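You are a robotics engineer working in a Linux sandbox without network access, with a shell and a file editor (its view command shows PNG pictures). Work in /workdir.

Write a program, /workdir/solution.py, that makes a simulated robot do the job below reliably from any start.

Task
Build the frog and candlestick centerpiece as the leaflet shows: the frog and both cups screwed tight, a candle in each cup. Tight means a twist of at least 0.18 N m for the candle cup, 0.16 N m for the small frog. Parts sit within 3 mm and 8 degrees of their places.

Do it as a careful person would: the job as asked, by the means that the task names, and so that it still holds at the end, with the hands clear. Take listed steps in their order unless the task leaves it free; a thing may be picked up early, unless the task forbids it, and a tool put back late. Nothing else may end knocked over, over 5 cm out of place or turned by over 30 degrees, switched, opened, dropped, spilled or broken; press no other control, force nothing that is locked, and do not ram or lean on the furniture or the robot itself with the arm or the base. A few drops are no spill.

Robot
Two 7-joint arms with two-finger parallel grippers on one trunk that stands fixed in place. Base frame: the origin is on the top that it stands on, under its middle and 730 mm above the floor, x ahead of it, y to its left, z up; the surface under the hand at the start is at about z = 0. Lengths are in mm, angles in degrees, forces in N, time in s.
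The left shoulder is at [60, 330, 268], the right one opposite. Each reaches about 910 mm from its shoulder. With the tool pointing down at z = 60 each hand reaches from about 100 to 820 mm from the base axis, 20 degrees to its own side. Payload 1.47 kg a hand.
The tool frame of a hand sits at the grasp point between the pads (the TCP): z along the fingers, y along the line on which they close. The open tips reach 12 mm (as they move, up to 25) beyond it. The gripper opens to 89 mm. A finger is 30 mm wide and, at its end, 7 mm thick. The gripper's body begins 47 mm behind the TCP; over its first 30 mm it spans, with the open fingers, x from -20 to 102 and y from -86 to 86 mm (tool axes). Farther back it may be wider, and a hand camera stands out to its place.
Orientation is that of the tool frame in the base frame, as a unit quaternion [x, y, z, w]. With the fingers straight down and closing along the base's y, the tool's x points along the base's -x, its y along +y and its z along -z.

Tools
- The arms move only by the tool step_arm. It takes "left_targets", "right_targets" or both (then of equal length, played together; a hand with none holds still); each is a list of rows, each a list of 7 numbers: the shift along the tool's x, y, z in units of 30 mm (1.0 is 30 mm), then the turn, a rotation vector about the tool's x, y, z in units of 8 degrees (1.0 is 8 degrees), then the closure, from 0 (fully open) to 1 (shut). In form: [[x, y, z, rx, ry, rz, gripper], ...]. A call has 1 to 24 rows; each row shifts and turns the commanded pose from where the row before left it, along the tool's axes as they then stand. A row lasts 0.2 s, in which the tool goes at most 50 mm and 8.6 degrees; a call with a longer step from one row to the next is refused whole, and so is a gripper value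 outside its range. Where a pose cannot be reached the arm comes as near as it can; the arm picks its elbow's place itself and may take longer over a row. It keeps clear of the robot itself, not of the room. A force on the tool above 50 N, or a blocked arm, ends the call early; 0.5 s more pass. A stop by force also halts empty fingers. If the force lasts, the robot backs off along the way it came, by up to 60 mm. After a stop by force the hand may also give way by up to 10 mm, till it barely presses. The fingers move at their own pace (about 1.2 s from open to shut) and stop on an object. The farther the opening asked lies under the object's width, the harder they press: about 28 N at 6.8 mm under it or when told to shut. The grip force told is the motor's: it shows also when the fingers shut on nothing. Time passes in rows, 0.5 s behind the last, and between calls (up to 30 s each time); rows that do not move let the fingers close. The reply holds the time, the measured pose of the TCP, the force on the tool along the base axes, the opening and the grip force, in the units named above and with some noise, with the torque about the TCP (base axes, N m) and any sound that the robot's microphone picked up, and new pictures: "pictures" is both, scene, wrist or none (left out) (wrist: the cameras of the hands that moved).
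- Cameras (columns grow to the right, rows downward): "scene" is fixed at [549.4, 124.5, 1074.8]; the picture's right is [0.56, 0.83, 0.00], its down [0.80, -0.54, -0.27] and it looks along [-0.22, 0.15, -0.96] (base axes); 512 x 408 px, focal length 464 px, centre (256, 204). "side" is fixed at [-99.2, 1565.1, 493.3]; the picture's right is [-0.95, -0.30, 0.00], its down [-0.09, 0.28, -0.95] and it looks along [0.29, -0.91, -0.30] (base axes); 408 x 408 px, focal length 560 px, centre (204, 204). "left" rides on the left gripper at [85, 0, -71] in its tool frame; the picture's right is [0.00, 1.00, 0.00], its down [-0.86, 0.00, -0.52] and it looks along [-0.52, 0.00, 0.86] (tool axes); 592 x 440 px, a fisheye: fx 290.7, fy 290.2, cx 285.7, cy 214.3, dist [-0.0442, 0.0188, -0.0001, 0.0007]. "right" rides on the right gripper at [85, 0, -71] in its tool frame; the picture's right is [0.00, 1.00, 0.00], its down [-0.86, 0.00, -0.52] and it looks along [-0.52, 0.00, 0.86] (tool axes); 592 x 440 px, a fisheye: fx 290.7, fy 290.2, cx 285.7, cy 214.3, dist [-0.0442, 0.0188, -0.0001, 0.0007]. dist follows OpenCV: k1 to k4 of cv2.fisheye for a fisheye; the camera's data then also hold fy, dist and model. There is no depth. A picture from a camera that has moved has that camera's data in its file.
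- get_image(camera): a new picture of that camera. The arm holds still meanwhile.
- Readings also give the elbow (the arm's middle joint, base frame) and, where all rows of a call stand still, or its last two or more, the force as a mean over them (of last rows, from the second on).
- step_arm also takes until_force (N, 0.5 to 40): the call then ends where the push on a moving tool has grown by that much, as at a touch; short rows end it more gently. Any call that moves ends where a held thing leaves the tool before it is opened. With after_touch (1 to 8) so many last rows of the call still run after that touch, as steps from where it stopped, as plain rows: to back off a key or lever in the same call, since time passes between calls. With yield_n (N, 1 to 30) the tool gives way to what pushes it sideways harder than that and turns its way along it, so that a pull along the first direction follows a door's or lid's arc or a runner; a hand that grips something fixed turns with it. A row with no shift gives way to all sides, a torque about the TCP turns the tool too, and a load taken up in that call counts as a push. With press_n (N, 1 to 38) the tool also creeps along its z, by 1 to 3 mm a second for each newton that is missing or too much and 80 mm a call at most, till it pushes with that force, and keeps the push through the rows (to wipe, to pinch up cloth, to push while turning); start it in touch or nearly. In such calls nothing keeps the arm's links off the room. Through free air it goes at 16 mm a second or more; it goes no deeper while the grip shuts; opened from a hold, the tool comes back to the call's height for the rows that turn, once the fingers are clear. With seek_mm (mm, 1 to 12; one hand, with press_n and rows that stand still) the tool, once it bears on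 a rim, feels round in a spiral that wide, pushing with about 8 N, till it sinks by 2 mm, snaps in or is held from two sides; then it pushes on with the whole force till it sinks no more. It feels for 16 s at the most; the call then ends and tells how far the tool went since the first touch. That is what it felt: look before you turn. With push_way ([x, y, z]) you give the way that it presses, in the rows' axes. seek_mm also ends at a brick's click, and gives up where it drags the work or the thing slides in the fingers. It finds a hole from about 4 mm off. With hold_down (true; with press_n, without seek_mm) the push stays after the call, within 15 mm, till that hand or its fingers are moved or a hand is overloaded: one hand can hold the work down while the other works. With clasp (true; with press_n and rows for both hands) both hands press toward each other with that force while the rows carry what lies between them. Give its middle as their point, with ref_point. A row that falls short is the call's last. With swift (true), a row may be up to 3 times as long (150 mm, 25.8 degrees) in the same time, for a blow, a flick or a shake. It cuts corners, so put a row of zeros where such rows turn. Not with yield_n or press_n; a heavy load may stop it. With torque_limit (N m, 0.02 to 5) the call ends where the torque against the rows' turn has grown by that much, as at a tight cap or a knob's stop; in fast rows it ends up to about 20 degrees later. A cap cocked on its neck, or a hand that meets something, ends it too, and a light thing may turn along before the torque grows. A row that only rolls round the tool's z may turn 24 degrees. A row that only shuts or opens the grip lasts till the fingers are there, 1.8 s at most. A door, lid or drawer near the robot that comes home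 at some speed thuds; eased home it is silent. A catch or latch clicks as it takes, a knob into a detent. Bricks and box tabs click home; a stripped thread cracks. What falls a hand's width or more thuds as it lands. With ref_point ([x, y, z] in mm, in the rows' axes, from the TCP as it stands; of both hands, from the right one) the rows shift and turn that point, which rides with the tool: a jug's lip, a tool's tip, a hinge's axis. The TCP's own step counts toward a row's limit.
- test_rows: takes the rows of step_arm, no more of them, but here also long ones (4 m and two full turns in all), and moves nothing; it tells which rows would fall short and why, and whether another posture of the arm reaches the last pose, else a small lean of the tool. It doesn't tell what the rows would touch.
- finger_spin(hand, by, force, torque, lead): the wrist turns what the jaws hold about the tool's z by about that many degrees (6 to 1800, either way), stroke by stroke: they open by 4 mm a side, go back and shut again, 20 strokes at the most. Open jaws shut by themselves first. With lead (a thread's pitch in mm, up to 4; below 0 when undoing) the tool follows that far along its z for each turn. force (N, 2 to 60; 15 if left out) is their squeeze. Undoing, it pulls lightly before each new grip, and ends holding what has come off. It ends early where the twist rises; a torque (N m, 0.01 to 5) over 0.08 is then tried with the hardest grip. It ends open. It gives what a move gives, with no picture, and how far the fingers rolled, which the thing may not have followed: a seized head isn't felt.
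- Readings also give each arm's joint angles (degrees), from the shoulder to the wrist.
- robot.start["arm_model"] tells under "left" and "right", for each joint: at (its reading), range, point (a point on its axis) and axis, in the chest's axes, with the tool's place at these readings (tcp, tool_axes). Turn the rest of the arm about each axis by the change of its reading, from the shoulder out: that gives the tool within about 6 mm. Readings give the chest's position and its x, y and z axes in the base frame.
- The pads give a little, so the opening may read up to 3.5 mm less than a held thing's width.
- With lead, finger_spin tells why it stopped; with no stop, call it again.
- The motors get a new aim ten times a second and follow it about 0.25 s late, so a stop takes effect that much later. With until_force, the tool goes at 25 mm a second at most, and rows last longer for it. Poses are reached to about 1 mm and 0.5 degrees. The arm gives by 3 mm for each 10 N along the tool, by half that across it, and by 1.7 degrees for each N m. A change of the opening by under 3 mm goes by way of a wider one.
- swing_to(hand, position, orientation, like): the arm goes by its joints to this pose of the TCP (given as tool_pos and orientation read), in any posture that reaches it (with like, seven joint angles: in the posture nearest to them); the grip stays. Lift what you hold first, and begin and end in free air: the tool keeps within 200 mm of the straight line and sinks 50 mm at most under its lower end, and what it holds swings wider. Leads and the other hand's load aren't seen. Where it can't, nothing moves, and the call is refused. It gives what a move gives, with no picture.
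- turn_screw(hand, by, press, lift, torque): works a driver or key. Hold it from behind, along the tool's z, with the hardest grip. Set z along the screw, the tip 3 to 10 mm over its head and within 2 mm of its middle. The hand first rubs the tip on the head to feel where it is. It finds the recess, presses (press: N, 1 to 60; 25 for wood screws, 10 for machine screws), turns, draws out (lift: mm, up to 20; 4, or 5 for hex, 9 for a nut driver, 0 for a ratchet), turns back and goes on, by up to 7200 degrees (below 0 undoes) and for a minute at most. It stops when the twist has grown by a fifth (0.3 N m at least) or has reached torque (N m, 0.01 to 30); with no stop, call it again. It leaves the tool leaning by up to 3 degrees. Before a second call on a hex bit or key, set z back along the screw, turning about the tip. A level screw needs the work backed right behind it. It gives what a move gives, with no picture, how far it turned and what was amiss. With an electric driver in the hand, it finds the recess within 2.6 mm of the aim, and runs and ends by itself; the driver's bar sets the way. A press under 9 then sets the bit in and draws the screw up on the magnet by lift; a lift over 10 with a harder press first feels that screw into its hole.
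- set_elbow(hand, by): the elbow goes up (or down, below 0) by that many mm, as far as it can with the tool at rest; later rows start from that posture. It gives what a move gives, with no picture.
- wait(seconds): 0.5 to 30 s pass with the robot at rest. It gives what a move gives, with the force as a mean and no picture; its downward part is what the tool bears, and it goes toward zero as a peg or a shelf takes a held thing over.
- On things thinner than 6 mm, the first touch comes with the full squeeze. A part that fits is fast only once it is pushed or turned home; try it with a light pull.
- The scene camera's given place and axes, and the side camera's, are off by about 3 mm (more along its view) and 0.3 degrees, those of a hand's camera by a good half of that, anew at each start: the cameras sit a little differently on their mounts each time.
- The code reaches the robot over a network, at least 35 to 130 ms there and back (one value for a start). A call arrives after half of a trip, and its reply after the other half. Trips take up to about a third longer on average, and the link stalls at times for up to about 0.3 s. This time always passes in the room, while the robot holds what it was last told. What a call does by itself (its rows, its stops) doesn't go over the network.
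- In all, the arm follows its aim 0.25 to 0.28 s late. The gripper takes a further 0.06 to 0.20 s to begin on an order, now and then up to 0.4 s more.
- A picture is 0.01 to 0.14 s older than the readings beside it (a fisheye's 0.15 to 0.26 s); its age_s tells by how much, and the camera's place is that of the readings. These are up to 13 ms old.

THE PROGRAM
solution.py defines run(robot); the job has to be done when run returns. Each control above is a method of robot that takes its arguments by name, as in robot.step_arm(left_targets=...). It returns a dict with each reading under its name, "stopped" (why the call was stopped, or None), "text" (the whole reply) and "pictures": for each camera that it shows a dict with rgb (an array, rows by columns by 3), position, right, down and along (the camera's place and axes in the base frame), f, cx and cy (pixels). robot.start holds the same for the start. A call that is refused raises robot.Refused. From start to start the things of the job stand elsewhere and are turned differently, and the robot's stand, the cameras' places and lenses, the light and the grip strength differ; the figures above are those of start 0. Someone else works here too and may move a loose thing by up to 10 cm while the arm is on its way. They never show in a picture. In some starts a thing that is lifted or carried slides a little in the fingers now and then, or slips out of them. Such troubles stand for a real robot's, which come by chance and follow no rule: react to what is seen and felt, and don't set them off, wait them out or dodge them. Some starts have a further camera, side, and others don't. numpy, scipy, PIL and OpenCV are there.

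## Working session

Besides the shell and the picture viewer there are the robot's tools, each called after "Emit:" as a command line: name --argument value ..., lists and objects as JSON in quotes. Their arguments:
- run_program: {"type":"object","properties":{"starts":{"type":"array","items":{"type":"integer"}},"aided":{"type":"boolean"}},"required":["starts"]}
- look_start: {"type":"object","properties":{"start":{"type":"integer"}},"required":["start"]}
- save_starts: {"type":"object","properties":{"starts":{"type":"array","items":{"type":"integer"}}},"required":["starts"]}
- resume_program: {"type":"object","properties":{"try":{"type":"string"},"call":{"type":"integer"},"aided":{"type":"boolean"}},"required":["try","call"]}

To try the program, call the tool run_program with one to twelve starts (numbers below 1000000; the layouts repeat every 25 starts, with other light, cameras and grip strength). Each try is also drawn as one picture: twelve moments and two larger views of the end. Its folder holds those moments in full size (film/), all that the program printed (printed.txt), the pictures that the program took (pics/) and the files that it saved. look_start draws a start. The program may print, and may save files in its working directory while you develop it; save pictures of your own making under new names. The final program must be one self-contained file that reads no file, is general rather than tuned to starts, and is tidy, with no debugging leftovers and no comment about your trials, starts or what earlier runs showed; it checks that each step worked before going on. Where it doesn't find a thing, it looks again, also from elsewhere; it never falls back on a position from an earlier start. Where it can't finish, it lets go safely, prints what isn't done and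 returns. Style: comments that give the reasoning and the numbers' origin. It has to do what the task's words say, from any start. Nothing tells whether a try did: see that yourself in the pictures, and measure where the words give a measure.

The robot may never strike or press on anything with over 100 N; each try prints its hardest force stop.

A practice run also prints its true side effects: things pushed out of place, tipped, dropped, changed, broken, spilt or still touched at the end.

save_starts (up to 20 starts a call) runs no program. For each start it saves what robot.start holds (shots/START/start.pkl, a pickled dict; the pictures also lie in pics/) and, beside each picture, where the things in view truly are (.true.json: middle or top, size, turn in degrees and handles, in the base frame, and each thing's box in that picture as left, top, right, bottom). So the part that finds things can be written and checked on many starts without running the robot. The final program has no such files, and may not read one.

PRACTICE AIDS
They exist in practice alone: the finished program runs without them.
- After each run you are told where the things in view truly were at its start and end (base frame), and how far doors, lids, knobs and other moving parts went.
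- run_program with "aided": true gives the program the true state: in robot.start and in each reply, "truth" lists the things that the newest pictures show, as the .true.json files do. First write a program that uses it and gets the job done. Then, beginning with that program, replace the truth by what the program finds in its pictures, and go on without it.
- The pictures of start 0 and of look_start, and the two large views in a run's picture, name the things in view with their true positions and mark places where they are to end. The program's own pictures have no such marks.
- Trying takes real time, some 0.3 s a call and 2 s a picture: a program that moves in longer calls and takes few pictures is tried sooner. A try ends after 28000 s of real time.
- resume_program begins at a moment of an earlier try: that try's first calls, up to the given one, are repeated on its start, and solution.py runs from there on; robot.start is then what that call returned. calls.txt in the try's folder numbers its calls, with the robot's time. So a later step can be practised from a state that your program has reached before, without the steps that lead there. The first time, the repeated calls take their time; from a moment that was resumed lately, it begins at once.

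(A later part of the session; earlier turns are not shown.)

View /workdir/view/scenes0.png

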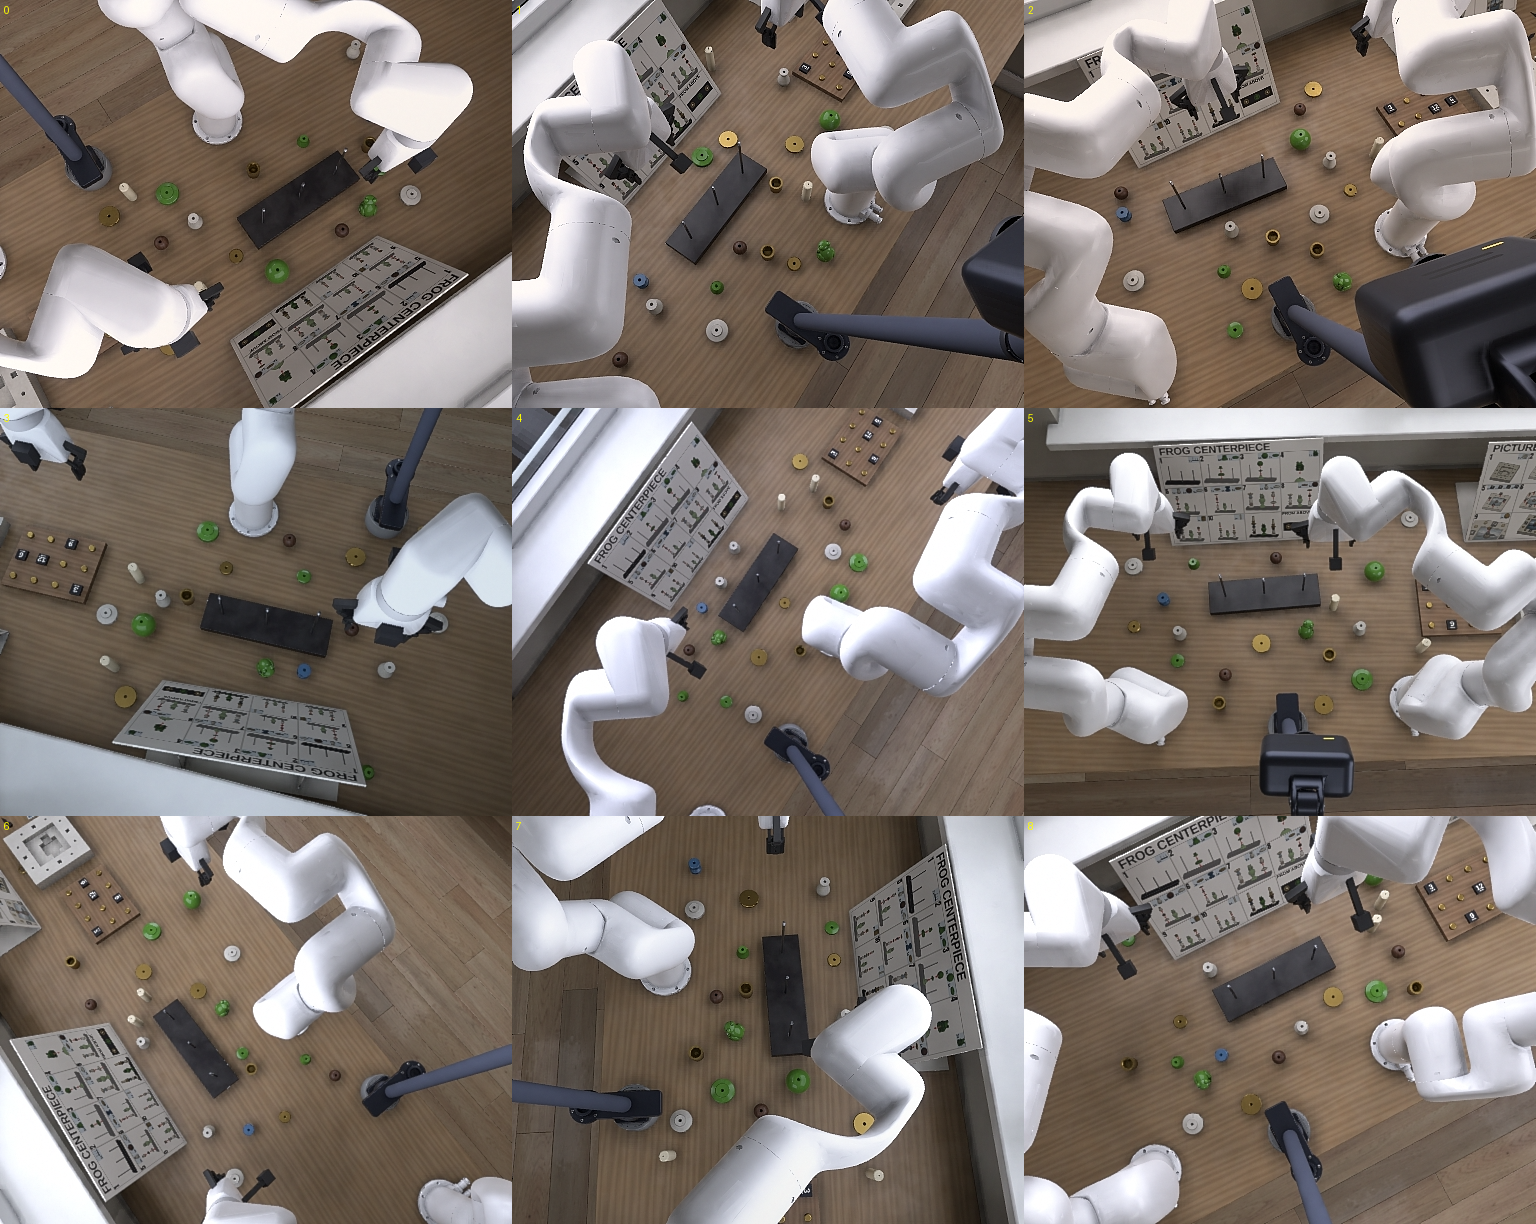

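View /workdir/view/sides.png

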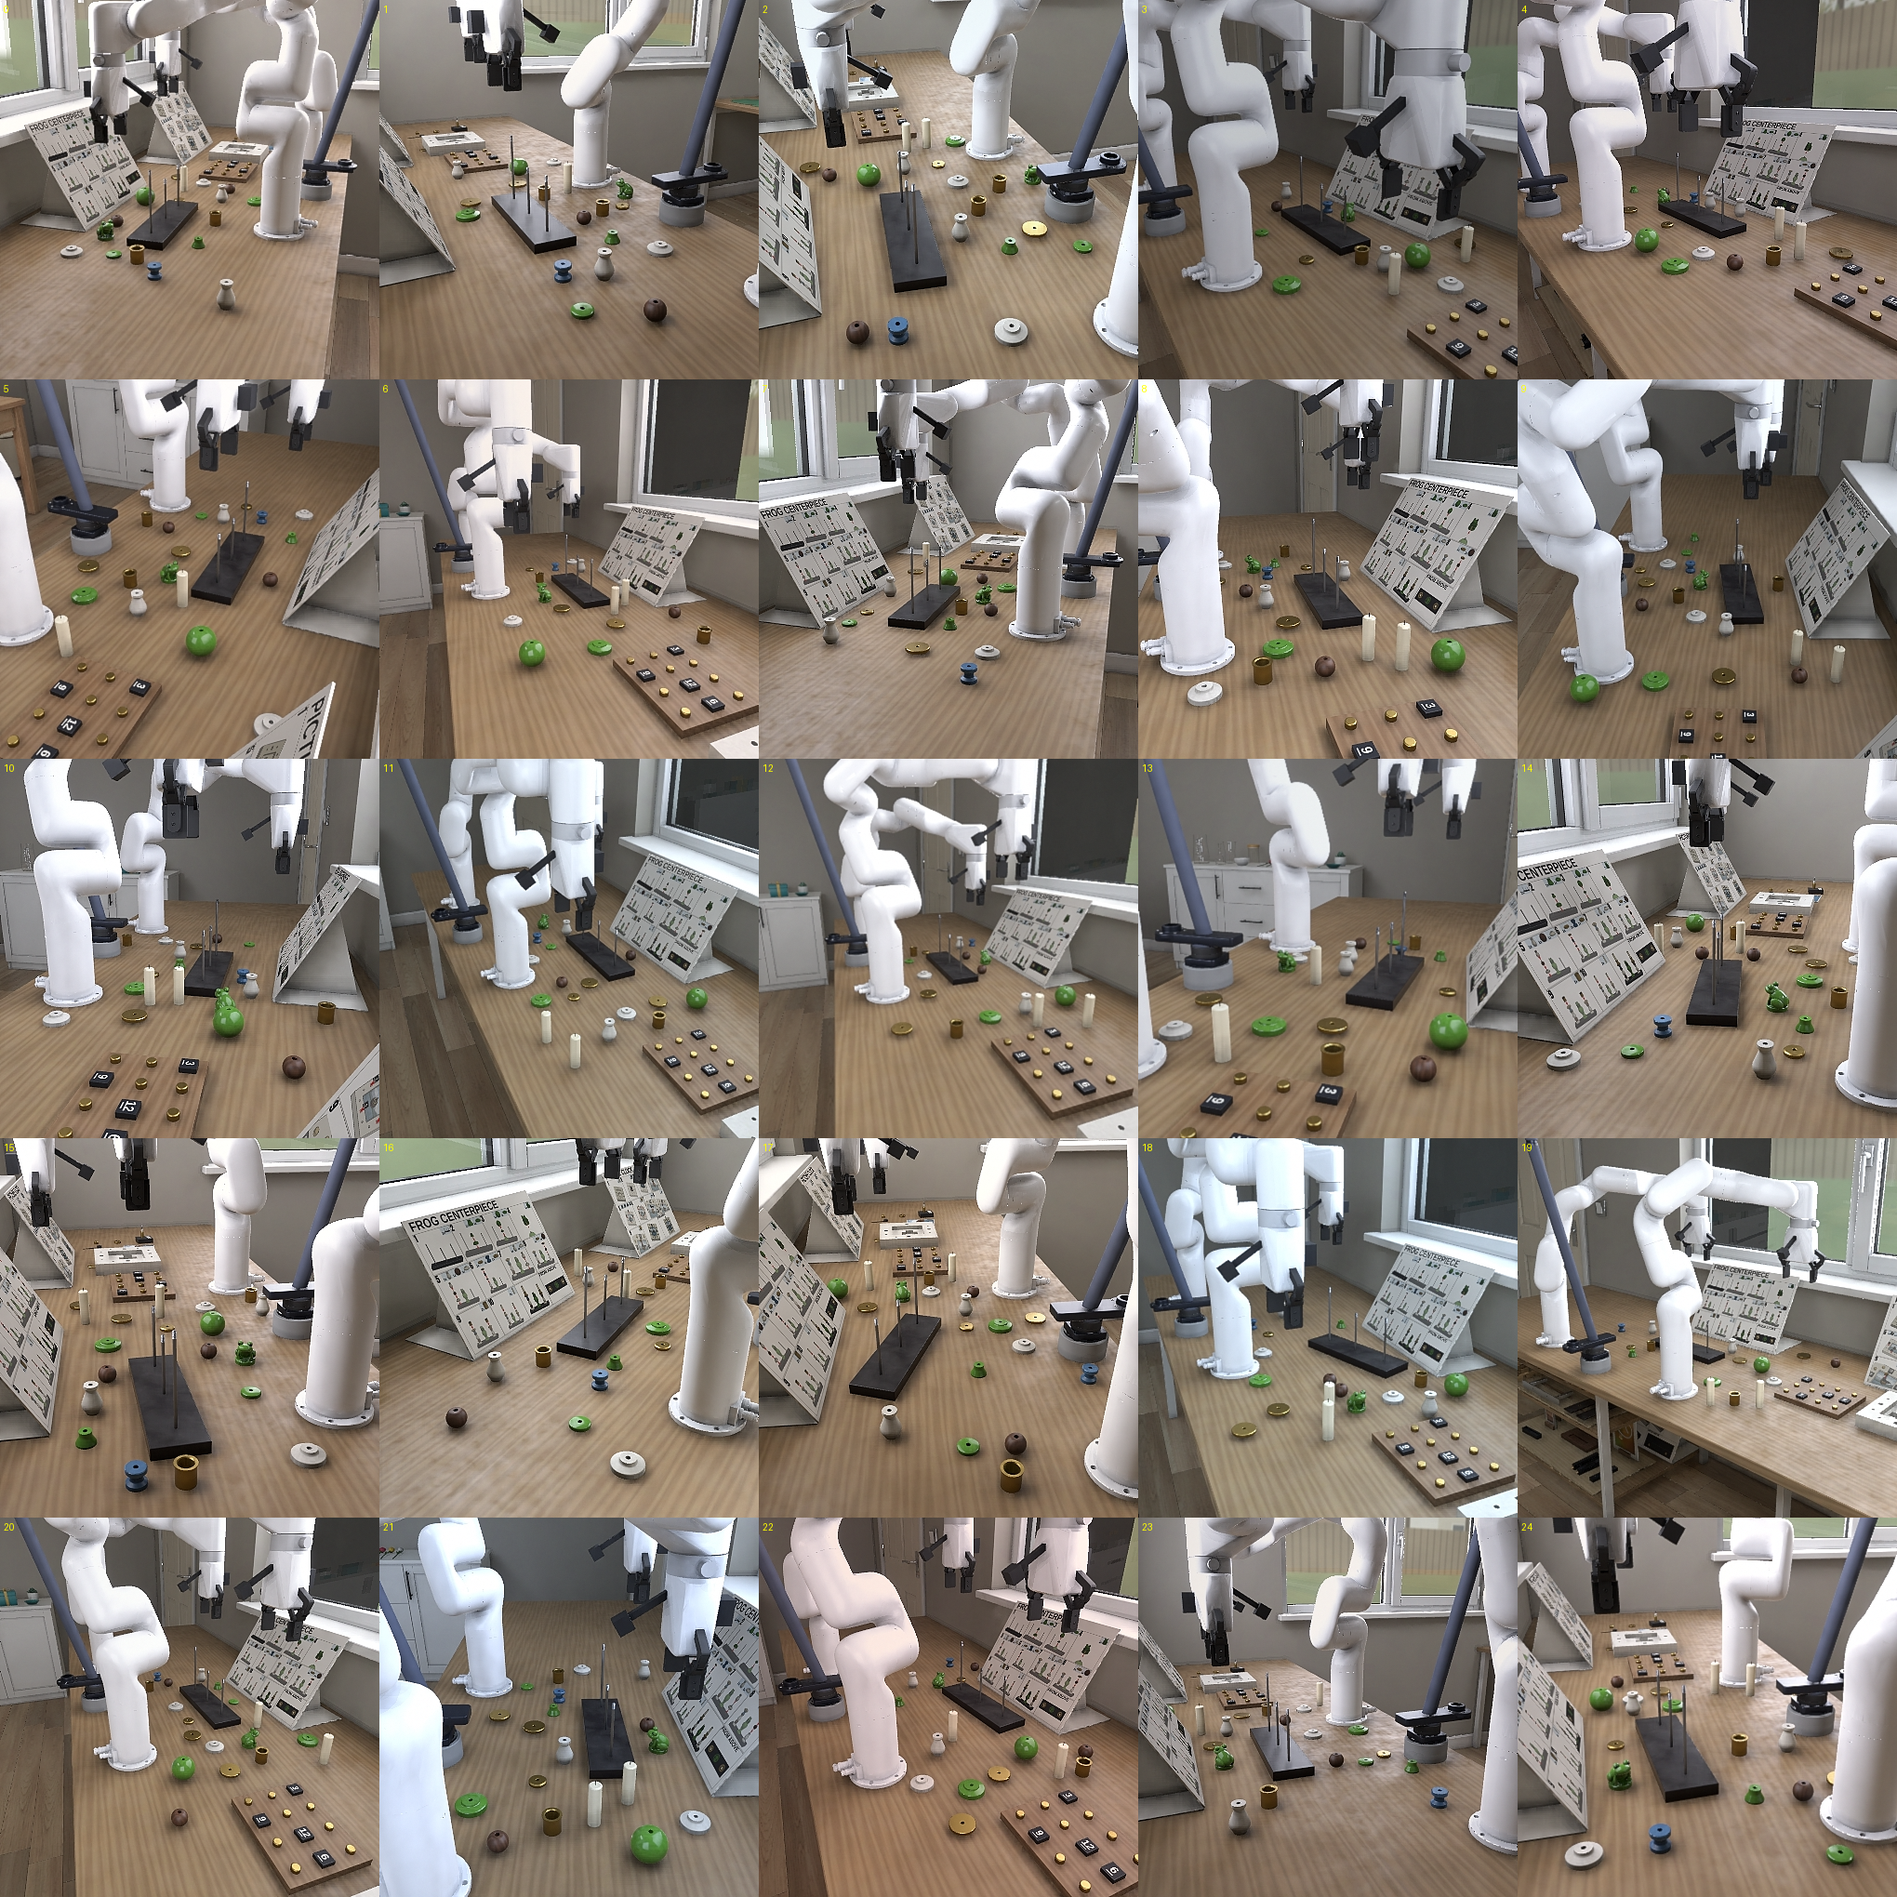

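```bash
cd /workdir; cat > truthlib.py <<'E'
import json,glob,pickle,numpy as np
def things(s):
    th={}
    for f in glob.glob(f'/workdir/shots/{s}/pics/*.true.json'):
        for t in json.load(open(f))['things']:
            th[(t['name'],tuple(t['centre']))]=t
    return list(th.values())
def start(s): return pickle.load(open(f'/workdir/shots/{s}/start.pkl','rb'))
E
python3 -c "
from truthlib import *
names=set()
for s in range(25):
    th=things(s)
    b=[t for t in th if 'base' in t['name']][0]
    P=np.array([t['centre'] for t in th if t is not b])
    names|={(t['name'],tuple(t['size'])) for t in th}
    d=np.linalg.norm(P[:,None,:2]-P[None,:,:2],axis=2)+np.eye(len(P))*1e3
    dl=np.linalg.norm(P[:,:2]-[60,330],axis=1); dr=np.linalg.norm(P[:,:2]-[60,-330],axis=1)
    print(s,b['centre'],b['yaw'],'x',P[:,0].min(),P[:,0].max(),'y',P[:,1].min(),P[:,1].max(),'rel y',P[:,1].min()-b['centre'][1],P[:,1].max()-b['centre'][1],'mind %.0f'%d.min(),'shoulder %.0f %.0f'%(dl.min(),dr.min()),'far %.0f'%np.minimum(dl,dr).max(),'pole %.0f'%np.linalg.norm(P[:,:2],axis=1).min())
for n in sorted(names): print(n)
"
```

```text
0 [345.0, 381.0, 90.0] -89.0 x 97.0 486.0 y -48.0 730.0 rel y -429.0 349.0 mind 90 shoulder 224 318 far 510 pole 128
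1 [321.0, -129.0, 90.0] 90.0 x 78.0 439.0 y -548.0 284.0 rel y -419.0 413.0 mind 70 shoulder 225 110 far 395 pole 144
2 [346.0, 8.0, 90.0] -94.0 x 38.0 524.0 y -402.0 291.0 rel y -410.0 283.0 mind 60 shoulder 192 103 far 464 pole 116
3 [343.0, -231.0, 90.0] -90.0 x 117.0 614.0 y -607.0 161.0 rel y -376.0 392.0 mind 75 shoulder 249 119 far 619 pole 132
4 [334.0, -336.0, 90.0] -89.0 x 116.0 451.0 y -722.0 67.0 rel y -386.0 403.0 mind 83 shoulder 342 123 far 546 pole 130
5 [361.0, 49.0, 90.0] -87.0 x 56.0 575.0 y -372.0 410.0 rel y -421.0 361.0 mind 70 shoulder 134 143 far 517 pole 110
6 [338.0, -423.0, 90.0] -90.0 x 69.0 508.0 y -800.0 -67.0 rel y -377.0 356.0 mind 84 shoulder 444 137 far 591 pole 133
7 [350.0, 253.0, 90.0] -89.0 x 74.0 508.0 y -107.0 613.0 rel y -360.0 360.0 mind 77 shoulder 145 223 far 522 pole 102
8 [343.0, -138.0, 90.0] -90.0 x 72.0 605.0 y -481.0 199.0 rel y -343.0 337.0 mind 90 shoulder 144 124 far 576 pole 109
9 [355.0, 2.0, 90.0] -85.0 x 45.0 474.0 y -433.0 378.0 rel y -435.0 376.0 mind 62 shoulder 149 104 far 415 pole 109
10 [339.0, -132.0, 90.0] -92.0 x 84.0 518.0 y -561.0 192.0 rel y -429.0 324.0 mind 77 shoulder 194 126 far 513 pole 222
11 [348.0, -315.0, 90.0] -89.0 x 66.0 457.0 y -752.0 -10.0 rel y -437.0 305.0 mind 68 shoulder 344 113 far 523 pole 110
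12 [305.0, -178.0, 90.0] -88.0 x 58.0 511.0 y -667.0 81.0 rel y -489.0 259.0 mind 74 shoulder 260 121 far 542 pole 91
13 [361.0, 116.0, 90.0] -95.0 x 60.0 489.0 y -277.0 445.0 rel y -393.0 329.0 mind 93 shoulder 136 104 far 489 pole 115
14 [361.0, 68.0, 90.0] -80.0 x 81.0 543.0 y -367.0 393.0 rel y -435.0 325.0 mind 67 shoulder 137 125 far 498 pole 189
15 [334.0, 263.0, 90.0] -89.0 x 38.0 477.0 y -247.0 460.0 rel y -510.0 197.0 mind 84 shoulder 141 188 far 479 pole 122
16 [358.0, 119.0, 90.0] -86.0 x 109.0 523.0 y -260.0 565.0 rel y -379.0 446.0 mind 71 shoulder 193 187 far 513 pole 117
17 [383.0, -32.0, 90.0] 67.0 x 28.0 539.0 y -390.0 271.0 rel y -358.0 303.0 mind 73 shoulder 167 123 far 479 pole 110
18 [384.0, -380.0, 90.0] -71.0 x 5.0 500.0 y -730.0 37.0 rel y -350.0 417.0 mind 60 shoulder 386 111 far 559 pole 133
19 [330.0, -103.0, 90.0] -90.0 x 63.0 570.0 y -581.0 262.0 rel y -478.0 365.0 mind 82 shoulder 230 122 far 567 pole 146
20 [350.0, -125.0, 90.0] -87.0 x 110.0 533.0 y -583.0 161.0 rel y -458.0 286.0 mind 74 shoulder 253 156 far 503 pole 167
21 [350.0, 65.0, 90.0] -90.0 x 95.0 491.0 y -278.0 434.0 rel y -343.0 369.0 mind 68 shoulder 103 119 far 453 pole 186
22 [420.0, -155.0, 90.0] -84.0 x 127.0 559.0 y -559.0 211.0 rel y -404.0 366.0 mind 74 shoulder 304 113 far 537 pole 133
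23 [322.0, -141.0, 90.0] 88.0 x 74.0 574.0 y -512.0 211.0 rel y -371.0 352.0 mind 65 shoulder 129 116 far 545 pole 96
24 [309.0, 69.0, 90.0] -86.0 x 43.0 468.0 y -351.0 403.0 rel y -420.0 334.0 mind 78 shoulder 98 118 far 478 pole 125
('ball bead', (34.0, 34.0, 29.0))
('drip pan', (50.0, 50.0, 11.0))
('finial ball', (56.0, 56.0, 50.0))
('finial collar', (36.0, 36.0, 10.0))
('finial foot', (56.0, 56.0, 17.0))
('round foot', (50.0, 50.0, 18.0))
('short candle', (22.0, 22.0, 88.0))
('spacer ring', (34.0, 34.0, 9.0))
('spool spindle', (30.0, 30.0, 30.0))
('tapered stem', (32.0, 32.0, 22.0))
('three-rod base', (300.0, 90.0, 180.0))
('vase spindle', (35.0, 35.0, 52.0))
```

```bash
cd /workdir; cat > camlib.py <<'E'
import numpy as np, cv2
def rays(c, uv):
    uv=np.atleast_2d(np.array(uv,float))
    x=(uv[:,0]-c['cx'])/c['f']; y=(uv[:,1]-c['cy'])/c.get('fy',c['f'])
    if c.get('model')=='fisheye':
        k=c['dist']; rd=np.hypot(x,y); th=rd.copy()
        for _ in range(8):
            t2=th*th
            th=th-(th*(1+k[0]*t2+k[1]*t2**2+k[2]*t2**3+k[3]*t2**4)-rd)/(1+3*k[0]*t2+5*k[1]*t2**2+7*k[2]*t2**3+9*k[3]*t2**4)
        s=np.sin(th)/np.maximum(rd,1e-9)
        d=np.stack([x*s,y*s,np.cos(th)],1)
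    else:
        d=np.stack([x,y,np.ones_like(x)],1); d/=np.linalg.norm(d,axis=1)[:,None]
    return d@np.array([c['right'],c['down'],c['along']])
def proj(c,P):
    P=np.asarray(P,float)
    q=(P-np.array(c['position']))@np.array([c['right'],c['down'],c['along']]).T
    if c.get('model')=='fisheye':
        k=c['dist']; r=np.hypot(q[...,0],q[...,1]); th=np.arctan2(r,q[...,2]); t2=th*th
        s=th*(1+k[0]*t2+k[1]*t2**2+k[2]*t2**3+k[3]*t2**4)/np.maximum(r,1e-9)
        return np.stack([c['cx']+c['f']*q[...,0]*s,c['cy']+c['fy']*q[...,1]*s],-1)
    return np.stack([c['cx']+c['f']*q[...,0]/q[...,2],c['cy']+c['f']*q[...,1]/q[...,2]],-1)
def tri(cs,uvs):
    A=np.zeros((3,3));b=np.zeros(3)
    for c,uv in zip(cs,uvs):
        d=rays(c,uv)[0]; M=np.eye(3)-np.outer(d,d); A+=M; b+=M@np.array(c['position'])
    return np.linalg.solve(A,b)
def onz(c,uv,z=0):
    d=rays(c,uv); p=np.array(c['position'])
    return p+d*((z-p[2])/d[:,2])[:,None]
E
python3 -c "
from truthlib import *; from camlib import *
p=start(0)['pictures']; sc,sd=p['scene'],p['side']
for n,a,b in [('BL',(1133,708),(275,745)),('BR',(690,1020),(472,600)),('TL',(1407,822),(80,405)),('rod1',(1037,450),(484,550)),('rod2',(909,552),(533,580)),('rod3',(791,630),(574,533)),('rod1b',(1003,522),(488,752)),('rod2b',(897,590),(535,705)),('rod3b',(788,668),(575,663)),('cup',(760,502),(695,684)),('frog',(1112,598),(352,715))]:
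    print(n,tri([sc,sd],[np.array(a)/3-.5,np.array(b)/3-.5]).round(1))
"
```

```text
BL [521.2 485.5   5.3]
BR [525.1  69.6   2.1]
TL [668.8 487.2 264.7]
rod1 [343.4 484.7 176.4]
rod2 [344.1 381.9 125.4]
rod3 [346.7 276.9 136.9]
rod1b [342.9 487.1  21.7]
rod2b [342.7 383.8  22.2]
rod3b [346.4 276.7  21.9]
cup [224.7 332.5  35.1]
frog [443.3 509.9  48. ]
```

```bash
cd /workdir; cat > solution.py <<'E'
import numpy as np, pickle
from scipy.spatial.transform import Rotation as Rot
DOWN=np.array([[-1.,0,0],[0,1,0],[0,0,-1]])
class Arm:
    def __init__(s,robot,side):
        s.r=robot; s.side=side; s.read(robot.start); s.grip=0.0
    def read(s,rep):
        s.rep=rep
        s.p=np.array(rep[s.side+'_tool_pos']); s.R=Rot.from_quat(rep[s.side+'_orientation']).as_matrix()
    def rows(s,p,R,step=45,turn=8):
        rv=Rot.from_matrix(s.R.T@R).as_rotvec(degrees=True)
        n=max(1,int(np.ceil(max(np.linalg.norm(p-s.p)/step,np.linalg.norm(rv)/turn))))
        out=[];Rc=s.R
        for i in range(n):
            out.append([*(Rc.T@(p-s.p)/n/30),*(rv/n/8),s.grip]); Rc=Rc@Rot.from_rotvec(rv/n,degrees=True).as_matrix()
        return [[float(v) for v in r] for r in out]
    def go(s,p,R,pictures='none',**kw):
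        p=np.array(p,float); rows=s.rows(p,R)
        for i in range(0,len(rows),24):
            s.read(s.r.step_arm(**{s.side+'_targets':rows[i:i+24]},pictures=pictures,**kw))
        print('go',p.round(1),'->',s.p,'err',(s.p-p).round(2),Rot.from_matrix(R.T@s.R).as_rotvec(degrees=True).round(2),s.rep['stopped'],s.rep['time_s'])
        return s.rep
def run(robot):
    print([m for m in dir(robot) if not m.startswith('_')])
    L=Arm(robot,'left')
    R=Rot.from_euler('y',-29,degrees=True).as_matrix()@DOWN
    n=np.array([-.866,0,.5]); up=np.array([.5,0,.866])
    pics=[]
    for v in (215,130,50):
        ys=[435,330,225,120]
        if v==130: ys=ys[::-1]
        for y in ys:
            t=np.array([523,y,3])+up*v
            cam=t+n*160+up*(15)
            tcp=cam-R@np.array([85,0,-71.])
            rep=L.go(tcp,R)
            rep=robot.get_image(camera='left')
            pics.append(rep['pictures']['left'])
    print(rep['text'], list(rep))
    pickle.dump(pics,open('leaf.pkl','wb'))
    L.go([420,330,300],DOWN)
    print(L.rep['text'], list(L.rep))
    print(robot.test_rows(left_targets=[[0,0,0,0,0,10,0],[0,20,0,0,0,0,0],[0,20,0,0,0,0,0]]))
E
```

```text
(no output)
```

Emit:
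run_program --starts '[0]' --aided true

```text
start 0: the program ran to its end; ended at 19 s after 26 calls; force stops 0; side effects: none; picture: runs/003_start0/film.png
truly, at the start (base frame, mm): three-rod base middle [345.0, 381.0, 90.0], turned -89.0 degrees; round foot middle [486.0, 611.0, 9.0], turned -21.0 degrees; ball bead middle [254.0, 52.0, 15.0], turned -145.0 degrees; vase spindle middle [97.0, 730.0, 26.0], turned -47.0 degrees; spacer ring middle [376.0, 180.0, 5.0], turned 165.0 degrees; spool spindle middle [265.0, 661.0, 15.0], turned 180.0 degrees; drip pan middle [458.0, -48.0, 6.0], turned -61.0 degrees; finial foot middle [155.0, 126.0, 9.0], turned 28.0 degrees; tapered stem middle [227.0, 479.0, 11.0], turned 47.0 degrees; finial collar middle [391.0, 592.0, 5.0], turned 175.0 degrees; finial ball middle [460.0, 238.0, 25.0], turned 100.0 degrees; round foot middle [356.0, -6.0, 9.0], turned -115.0 degrees; vase spindle middle [256.0, 144.0, 26.0], turned -159.0 degrees; ball bead middle [465.0, 419.0, 15.0], turned 72.0 degrees; drip pan middle [127.0, -19.0, 6.0], turned 166.0 degrees; short candle middle [397.0, 74.0, 44.0], turned -28.0 degrees
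truly, at the end (base frame, mm): three-rod base middle [345.0, 381.0, 90.0], turned -89.0 degrees; round foot middle [486.0, 611.0, 9.0], turned -21.0 degrees; ball bead middle [254.0, 52.0, 15.0], turned -145.0 degrees; vase spindle middle [97.0, 730.0, 26.0], turned -47.0 degrees; spacer ring middle [376.0, 180.0, 5.0], turned 165.0 degrees; spool spindle middle [265.0, 661.0, 15.0], turned 180.0 degrees; drip pan middle [458.0, -48.0, 6.0], turned -61.0 degrees; finial foot middle [155.0, 126.0, 9.0], turned 28.0 degrees; tapered stem middle [227.0, 479.0, 11.0], turned 47.0 degrees; finial collar middle [391.0, 592.0, 5.0], turned 175.0 degrees; finial ball middle [460.0, 238.0, 25.0], turned 100.0 degrees; round foot middle [356.0, -6.0, 9.0], turned -115.0 degrees; vase spindle middle [256.0, 144.0, 26.0], turned -159.0 degrees; ball bead middle [465.0, 419.0, 15.0], turned 72.0 degrees; drip pan middle [127.0, -19.0, 6.0], turned 166.0 degrees; short candle middle [397.0, 74.0, 44.0], turned -28.0 degrees
l short: row 2, 3 (row 2: the arm is stretched; short by 294.0 mm and 0.0 degrees; no clear posture reaches the last pose from here)', 'left hand would fall short': 'row 2, 3 (row 2: the arm is stretched; short by 294.0 mm and 0.0 degrees; no clear posture reaches the last pose from here)', 'truth': [{'name': 'three-rod base', 'centre': [345.0, 381.0, 90.0], 'size': [300.0, 90.0, 180.0], 'yaw': -89.0, 'tilt': 0, 'foot_top_z': [0.0, 180.0]}, {'name': 'round foot', 'centre': [486.0, 611.0, 9.0], 'size': [50.0, 50.0, 18.0], 'yaw': -21.0, 'tilt': 0, 'foot_top_z': [0.0, 18.0]}, {'name': 'ball bead', 'centre': [254.0, 52.0, 15.0], 'size': [34.0, 34.0, 29.0], 'yaw': -145.0, 'tilt': 0, 'foot_top_z': [0.0, 29.0]}, {'name': 'vase spindle', 'centre': [97.0, 730.0, 26.0],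 'size': [35.0, 35.0, 52.0], 'yaw': -47.0, 'tilt': 0, 'foot_top_z': [0.0, 52.0]}, {'name': 'spacer ring', 'centre': [376.0, 180.0, 5.0], 'size': [34.0, 34.0, 9.0], 'yaw': 165.0, 'tilt': 0, 'foot_top_z': [0.0, 9.0]}, {'name': 'spool spindle', 'centre': [265.0, 661.0, 15.0], 'size': [30.0, 30.0, 30.0], 'yaw': 180.0, 'tilt': 0, 'foot_top_z': [0.0, 30.0]}, {'name': 'drip pan', 'centre': [458.0, -48.0, 6.0], 'size': [50.0, 50.0, 11.0], 'yaw': -61.0, 'tilt': 0, 'foot_top_z': [0.0, 11.0]}, {'name': 'finial foot', 'centre': [155.0, 126.0, 9.0], 'size': [56.0, 56.0, 17.0], 'yaw': 28.0, 'tilt': 0, 'foot_top_z': [0.0, 17.0]}, {'name': 'tapered stem', 'centre': [227.0, 479.0, 11.0], 'size': [32.0, 32.0, 22.0], 'yaw': 47.0, 'tilt': 0, 'foot_top_z': [0.0, 22.0]}, {'name': 'finial collar', 'centre': [391.0, 592.0, 5.0], 'size': [36.0, 36.0, 10.0], 'yaw': 175.0, 'tilt': 0, 'foot_top_z': [0.0, 10.0]}, {'name': 'finial ball', 'centre': [460.0, 238.0, 25.0], 'size': [56.0, 56.0, 50.0], 'yaw': 100.0, 'tilt': 0, 'foot_top_z': [0.0, 50.0]}, {'name': 'round foot', 'centre': [356.0, -6.0, 9.0], 'size': [50.0, 50.0, 18.0], 'yaw': -115.0, 'tilt': 0, 'foot_top_z': [0.0, 18.0]}, {'name': 'vase spindle', 'centre': [256.0, 144.0, 26.0], 'size': [35.0, 35.0, 52.0], 'yaw': -159.0, 'tilt': 0, 'foot_top_z': [0.0, 52.0]}, {'name': 'ball bead', 'centre': [465.0, 419.0, 15.0], 'size': [34.0, 34.0, 29.0], 'yaw': 72.0, 'tilt': 0, 'foot_top_z': [0.0, 29.0]}, {'name': 'drip pan', 'centre': [127.0, -19.0, 6.0], 'size': [50.0, 50.0, 11.0], 'yaw': 166.0, 'tilt': 0, 'foot_top_z': [0.0, 11.0]}, {'name': 'short candle', 'centre': [397.0, 74.0, 44.0], 'size': [22.0, 22.0, 88.0], 'yaw': -28.0, 'tilt': 0, 'foot_top_z': [0.0, 88.0]}], 'pictures': {}}
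```

```bash
cd /workdir; ls runs/003_start0 runs/003_start0/*/ | head -70; cut -c1-600 runs/003_start0/printed.txt; head -5 runs/003_start0/calls.txt | cut -c1-300; python3 -c "
import pickle,numpy as np,cv2
from camlib import *
pics=pickle.load(open('runs/003_start0/leaf.pkl','rb'))
S=4
u,v=np.meshgrid(np.arange(0,430*S)/S,np.arange(0,305*S)/S)
O=np.array([521.2,490,5.]); e=np.array([4/416,-1,0]); up=np.array([.493,0,.87])
P=O+u[...,None]*e+(300-v)[...,None]*up
best=np.full(u.shape,1e9); out=np.zeros(u.shape+(3,),np.uint8)
for c in pics:
    uv=proj(c,P).astype(np.float32)
    im=cv2.remap(c['rgb'],uv[...,0],uv[...,1],cv2.INTER_CUBIC)
    d=np.hypot(uv[...,0]-286,(uv[...,1]-170))
    m=d<best; out[m]=im[m]; best[m]=d[m]
cv2.imwrite('view/leaf.png',out[...,::-1])
"
```

```text
runs/003_start0:
calls.txt
film
film.png
leaf.pkl
pics
printed.txt
solution.py

runs/003_start0/film/:
00_0s.png
01_0s.png
02_6s.png
03_6s.png
04_6s.png
05_12s.png
06_12s.png
07_19s.png
08_19s.png
09_19s.png
10_19s.png
11_19s.png

runs/003_start0/pics/:
000_left.json
000_left.png
000_right.json
000_right.png
000_scene.json
000_scene.png
000_side.json
000_side.png
002_left.json
002_left.png
004_left.json
004_left.png
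006_left.json
006_left.png
009_left.json
009_left.png
011_left.json
011_left.png
013_left.json
013_left.png
015_left.json
015_left.png
018_left.json
018_left.png
020_left.json
020_left.png
022_left.json
022_left.png
024_left.json
024_left.png
026_left.json
026_left.png
['Refused', 'start']
go [608.2 435.  261.3] -> [609.9 436.1 262.9] err [1.7  1.1  1.61] [ 0.08  0.4  -0.14] None 1.6
go [608.2 330.  261.3] -> [603.9 327.7 259.8] err [-4.3  -2.3  -1.49] [-0.39 -0.07 -0.14] None 2.9
go [608.2 225.  261.3] -> [609.8 227.2 259.7] err [ 1.6   2.2  -1.59] [-0.08 -0.07  0.14] None 4.2
go [608.2 120.  261.3] -> [604.5 143.5 259. ] err [-3.7  23.5  -2.29] [ 0.31 -0.18  0.28] None 6.3
go [565.7 120.  187.7] -> [603.  142.4 257. ] err [37.3  22.4  69.32] [ 0.31 -0.18  0.28] None 7.9
go [565.7 225.  187.7] -> [565.6 226.8 187.8] err [-0.1   1.8   0.12] [ 0.19 -0.18 -0.17] None 9.2
go [565.7 330.  187.7] -> [566.9 329.9 189.8] err [ 1.2  -0.1   2.12] [0.06 0.29 0.22] None 10.5
go [565.7 435.  187.7] -> [566.  433.  186.8] err [ 0.3  -2.   -0.88] [ 0.11 -0.07 -0.03] None 11.8
go [525.7 435.  118.4] -> [527.7 434.4 119.4] err [ 2.  -0.6  1. ] [-0.22 -0.32  0.06] None 12.9
go [525.7 330.  118.4] -> [525.4 332.3 119.3] err [-0.3  2.3  0.9] [-0.03  0.04 -0.11] None 14.2
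go [525.7 225.  118.4] -> [526.1 223.8 121.2] err [ 0.4 -1.2  2.8] [ 0.08  0.04 -0.14] None 15.5
go [525.7 120.  118.4] -> [524.9 122.5 116.5] err [-0.8  2.5 -1.9] [-0.41  0.18  0.23] None 16.8
taken ['stopped', 'text', 'taken', 'truth', 'pictures']
go [420. 330. 300.] -> [421.4 326.6 298.1] err [ 1.4 -3.4 -1.9] [ 0.46 -0.23  0.11] None 18.9
time_s: 18.9
left_tool_pos: [421.4, 326.6, 298.1]
left_orientation: [0.001, 1.0, -0.004, 0.002]
left_ft_force: [0.0, 0.1, -0.2]
left_torque: [-0.03, 0.0, 0.01]
left_opening: 89.0
left_finger_force: 0.1
left_joint angles: [-59.2, -36.5, 45.5, 126.6, 25.9, 81.6, 155.9]
left_elbow: [16.3, 186.6, 526.5]
right_tool_pos: [461.7, 32.8, 306.6]
right_orientation: [0.0, 1.0, 0.0, 0.0]
right_ft_force: [-1.0, -0.3, -0.5]
right_torque: [0.03, 0.05, -0.03]
right_opening: 88.8
right_finger_force: 0.0
right_joint angles: [35.1, 12.5, 8.1, 88.6, -1.8, 79.0, -136.7]
right_elbow: [149.6, -256.8, 543.8]
left joints allow a turn about the tool's z of: [360.0, -60.0]
chest position: [-0.1, -0.1, 268.0]
chest axes: [[1.0, 0.0, 0.0], [0.0, 1.0, 0.0], [0.0, 0.0, 1.0]] ['stopped', 'text', 'time_s', 'left_tool_pos', 'left_orientation', 'left_ft_force', 'left_torque', 'left_opening', 'left_finger_force', 'left_joint angles', 'left_elbow', 'right_tool_pos', 'right_orientation', 'right_ft_force', 'right_torque', 'right_opening', 'right_finger_force', 'right_joint angles', 'right_elbow', "left joints allow a turn about the tool's z of", 'chest position', 'chest axes', 'truth', 'pictures']
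{'stopped': None, 'text': 'left hand would fall short: row 2, 3 (row 2: the arm is stretched; short by 294.0 mm and 0.0 degrees; no clear posture reaches the last pose from here)', 'left hand would fall short': 'row 2, 3 (row 2: the arm is stretched; short by 294.0 mm and 0.0 degrees; no clear posture reaches the last pose from here)', 'truth': [{'name': 'three-rod base', 'centre': [345.0, 381.0, 90.0], 'size': [300.0, 90.0, 180.0], 'yaw': -89.0, 'tilt': 0, 'foot_top_z': [0.0, 180.0]}, {'name': 'round foot', 'centre': [486.0, 611.0, 9.0], 'size': [50.0, 50.0, 18.0], 'yaw': -21.0, 'tilt': 0, 'f
1 1.6 s step_arm
2 1.7 s get_image
3 2.9 s step_arm
4 3.0 s get_image
5 4.2 s step_arm
```

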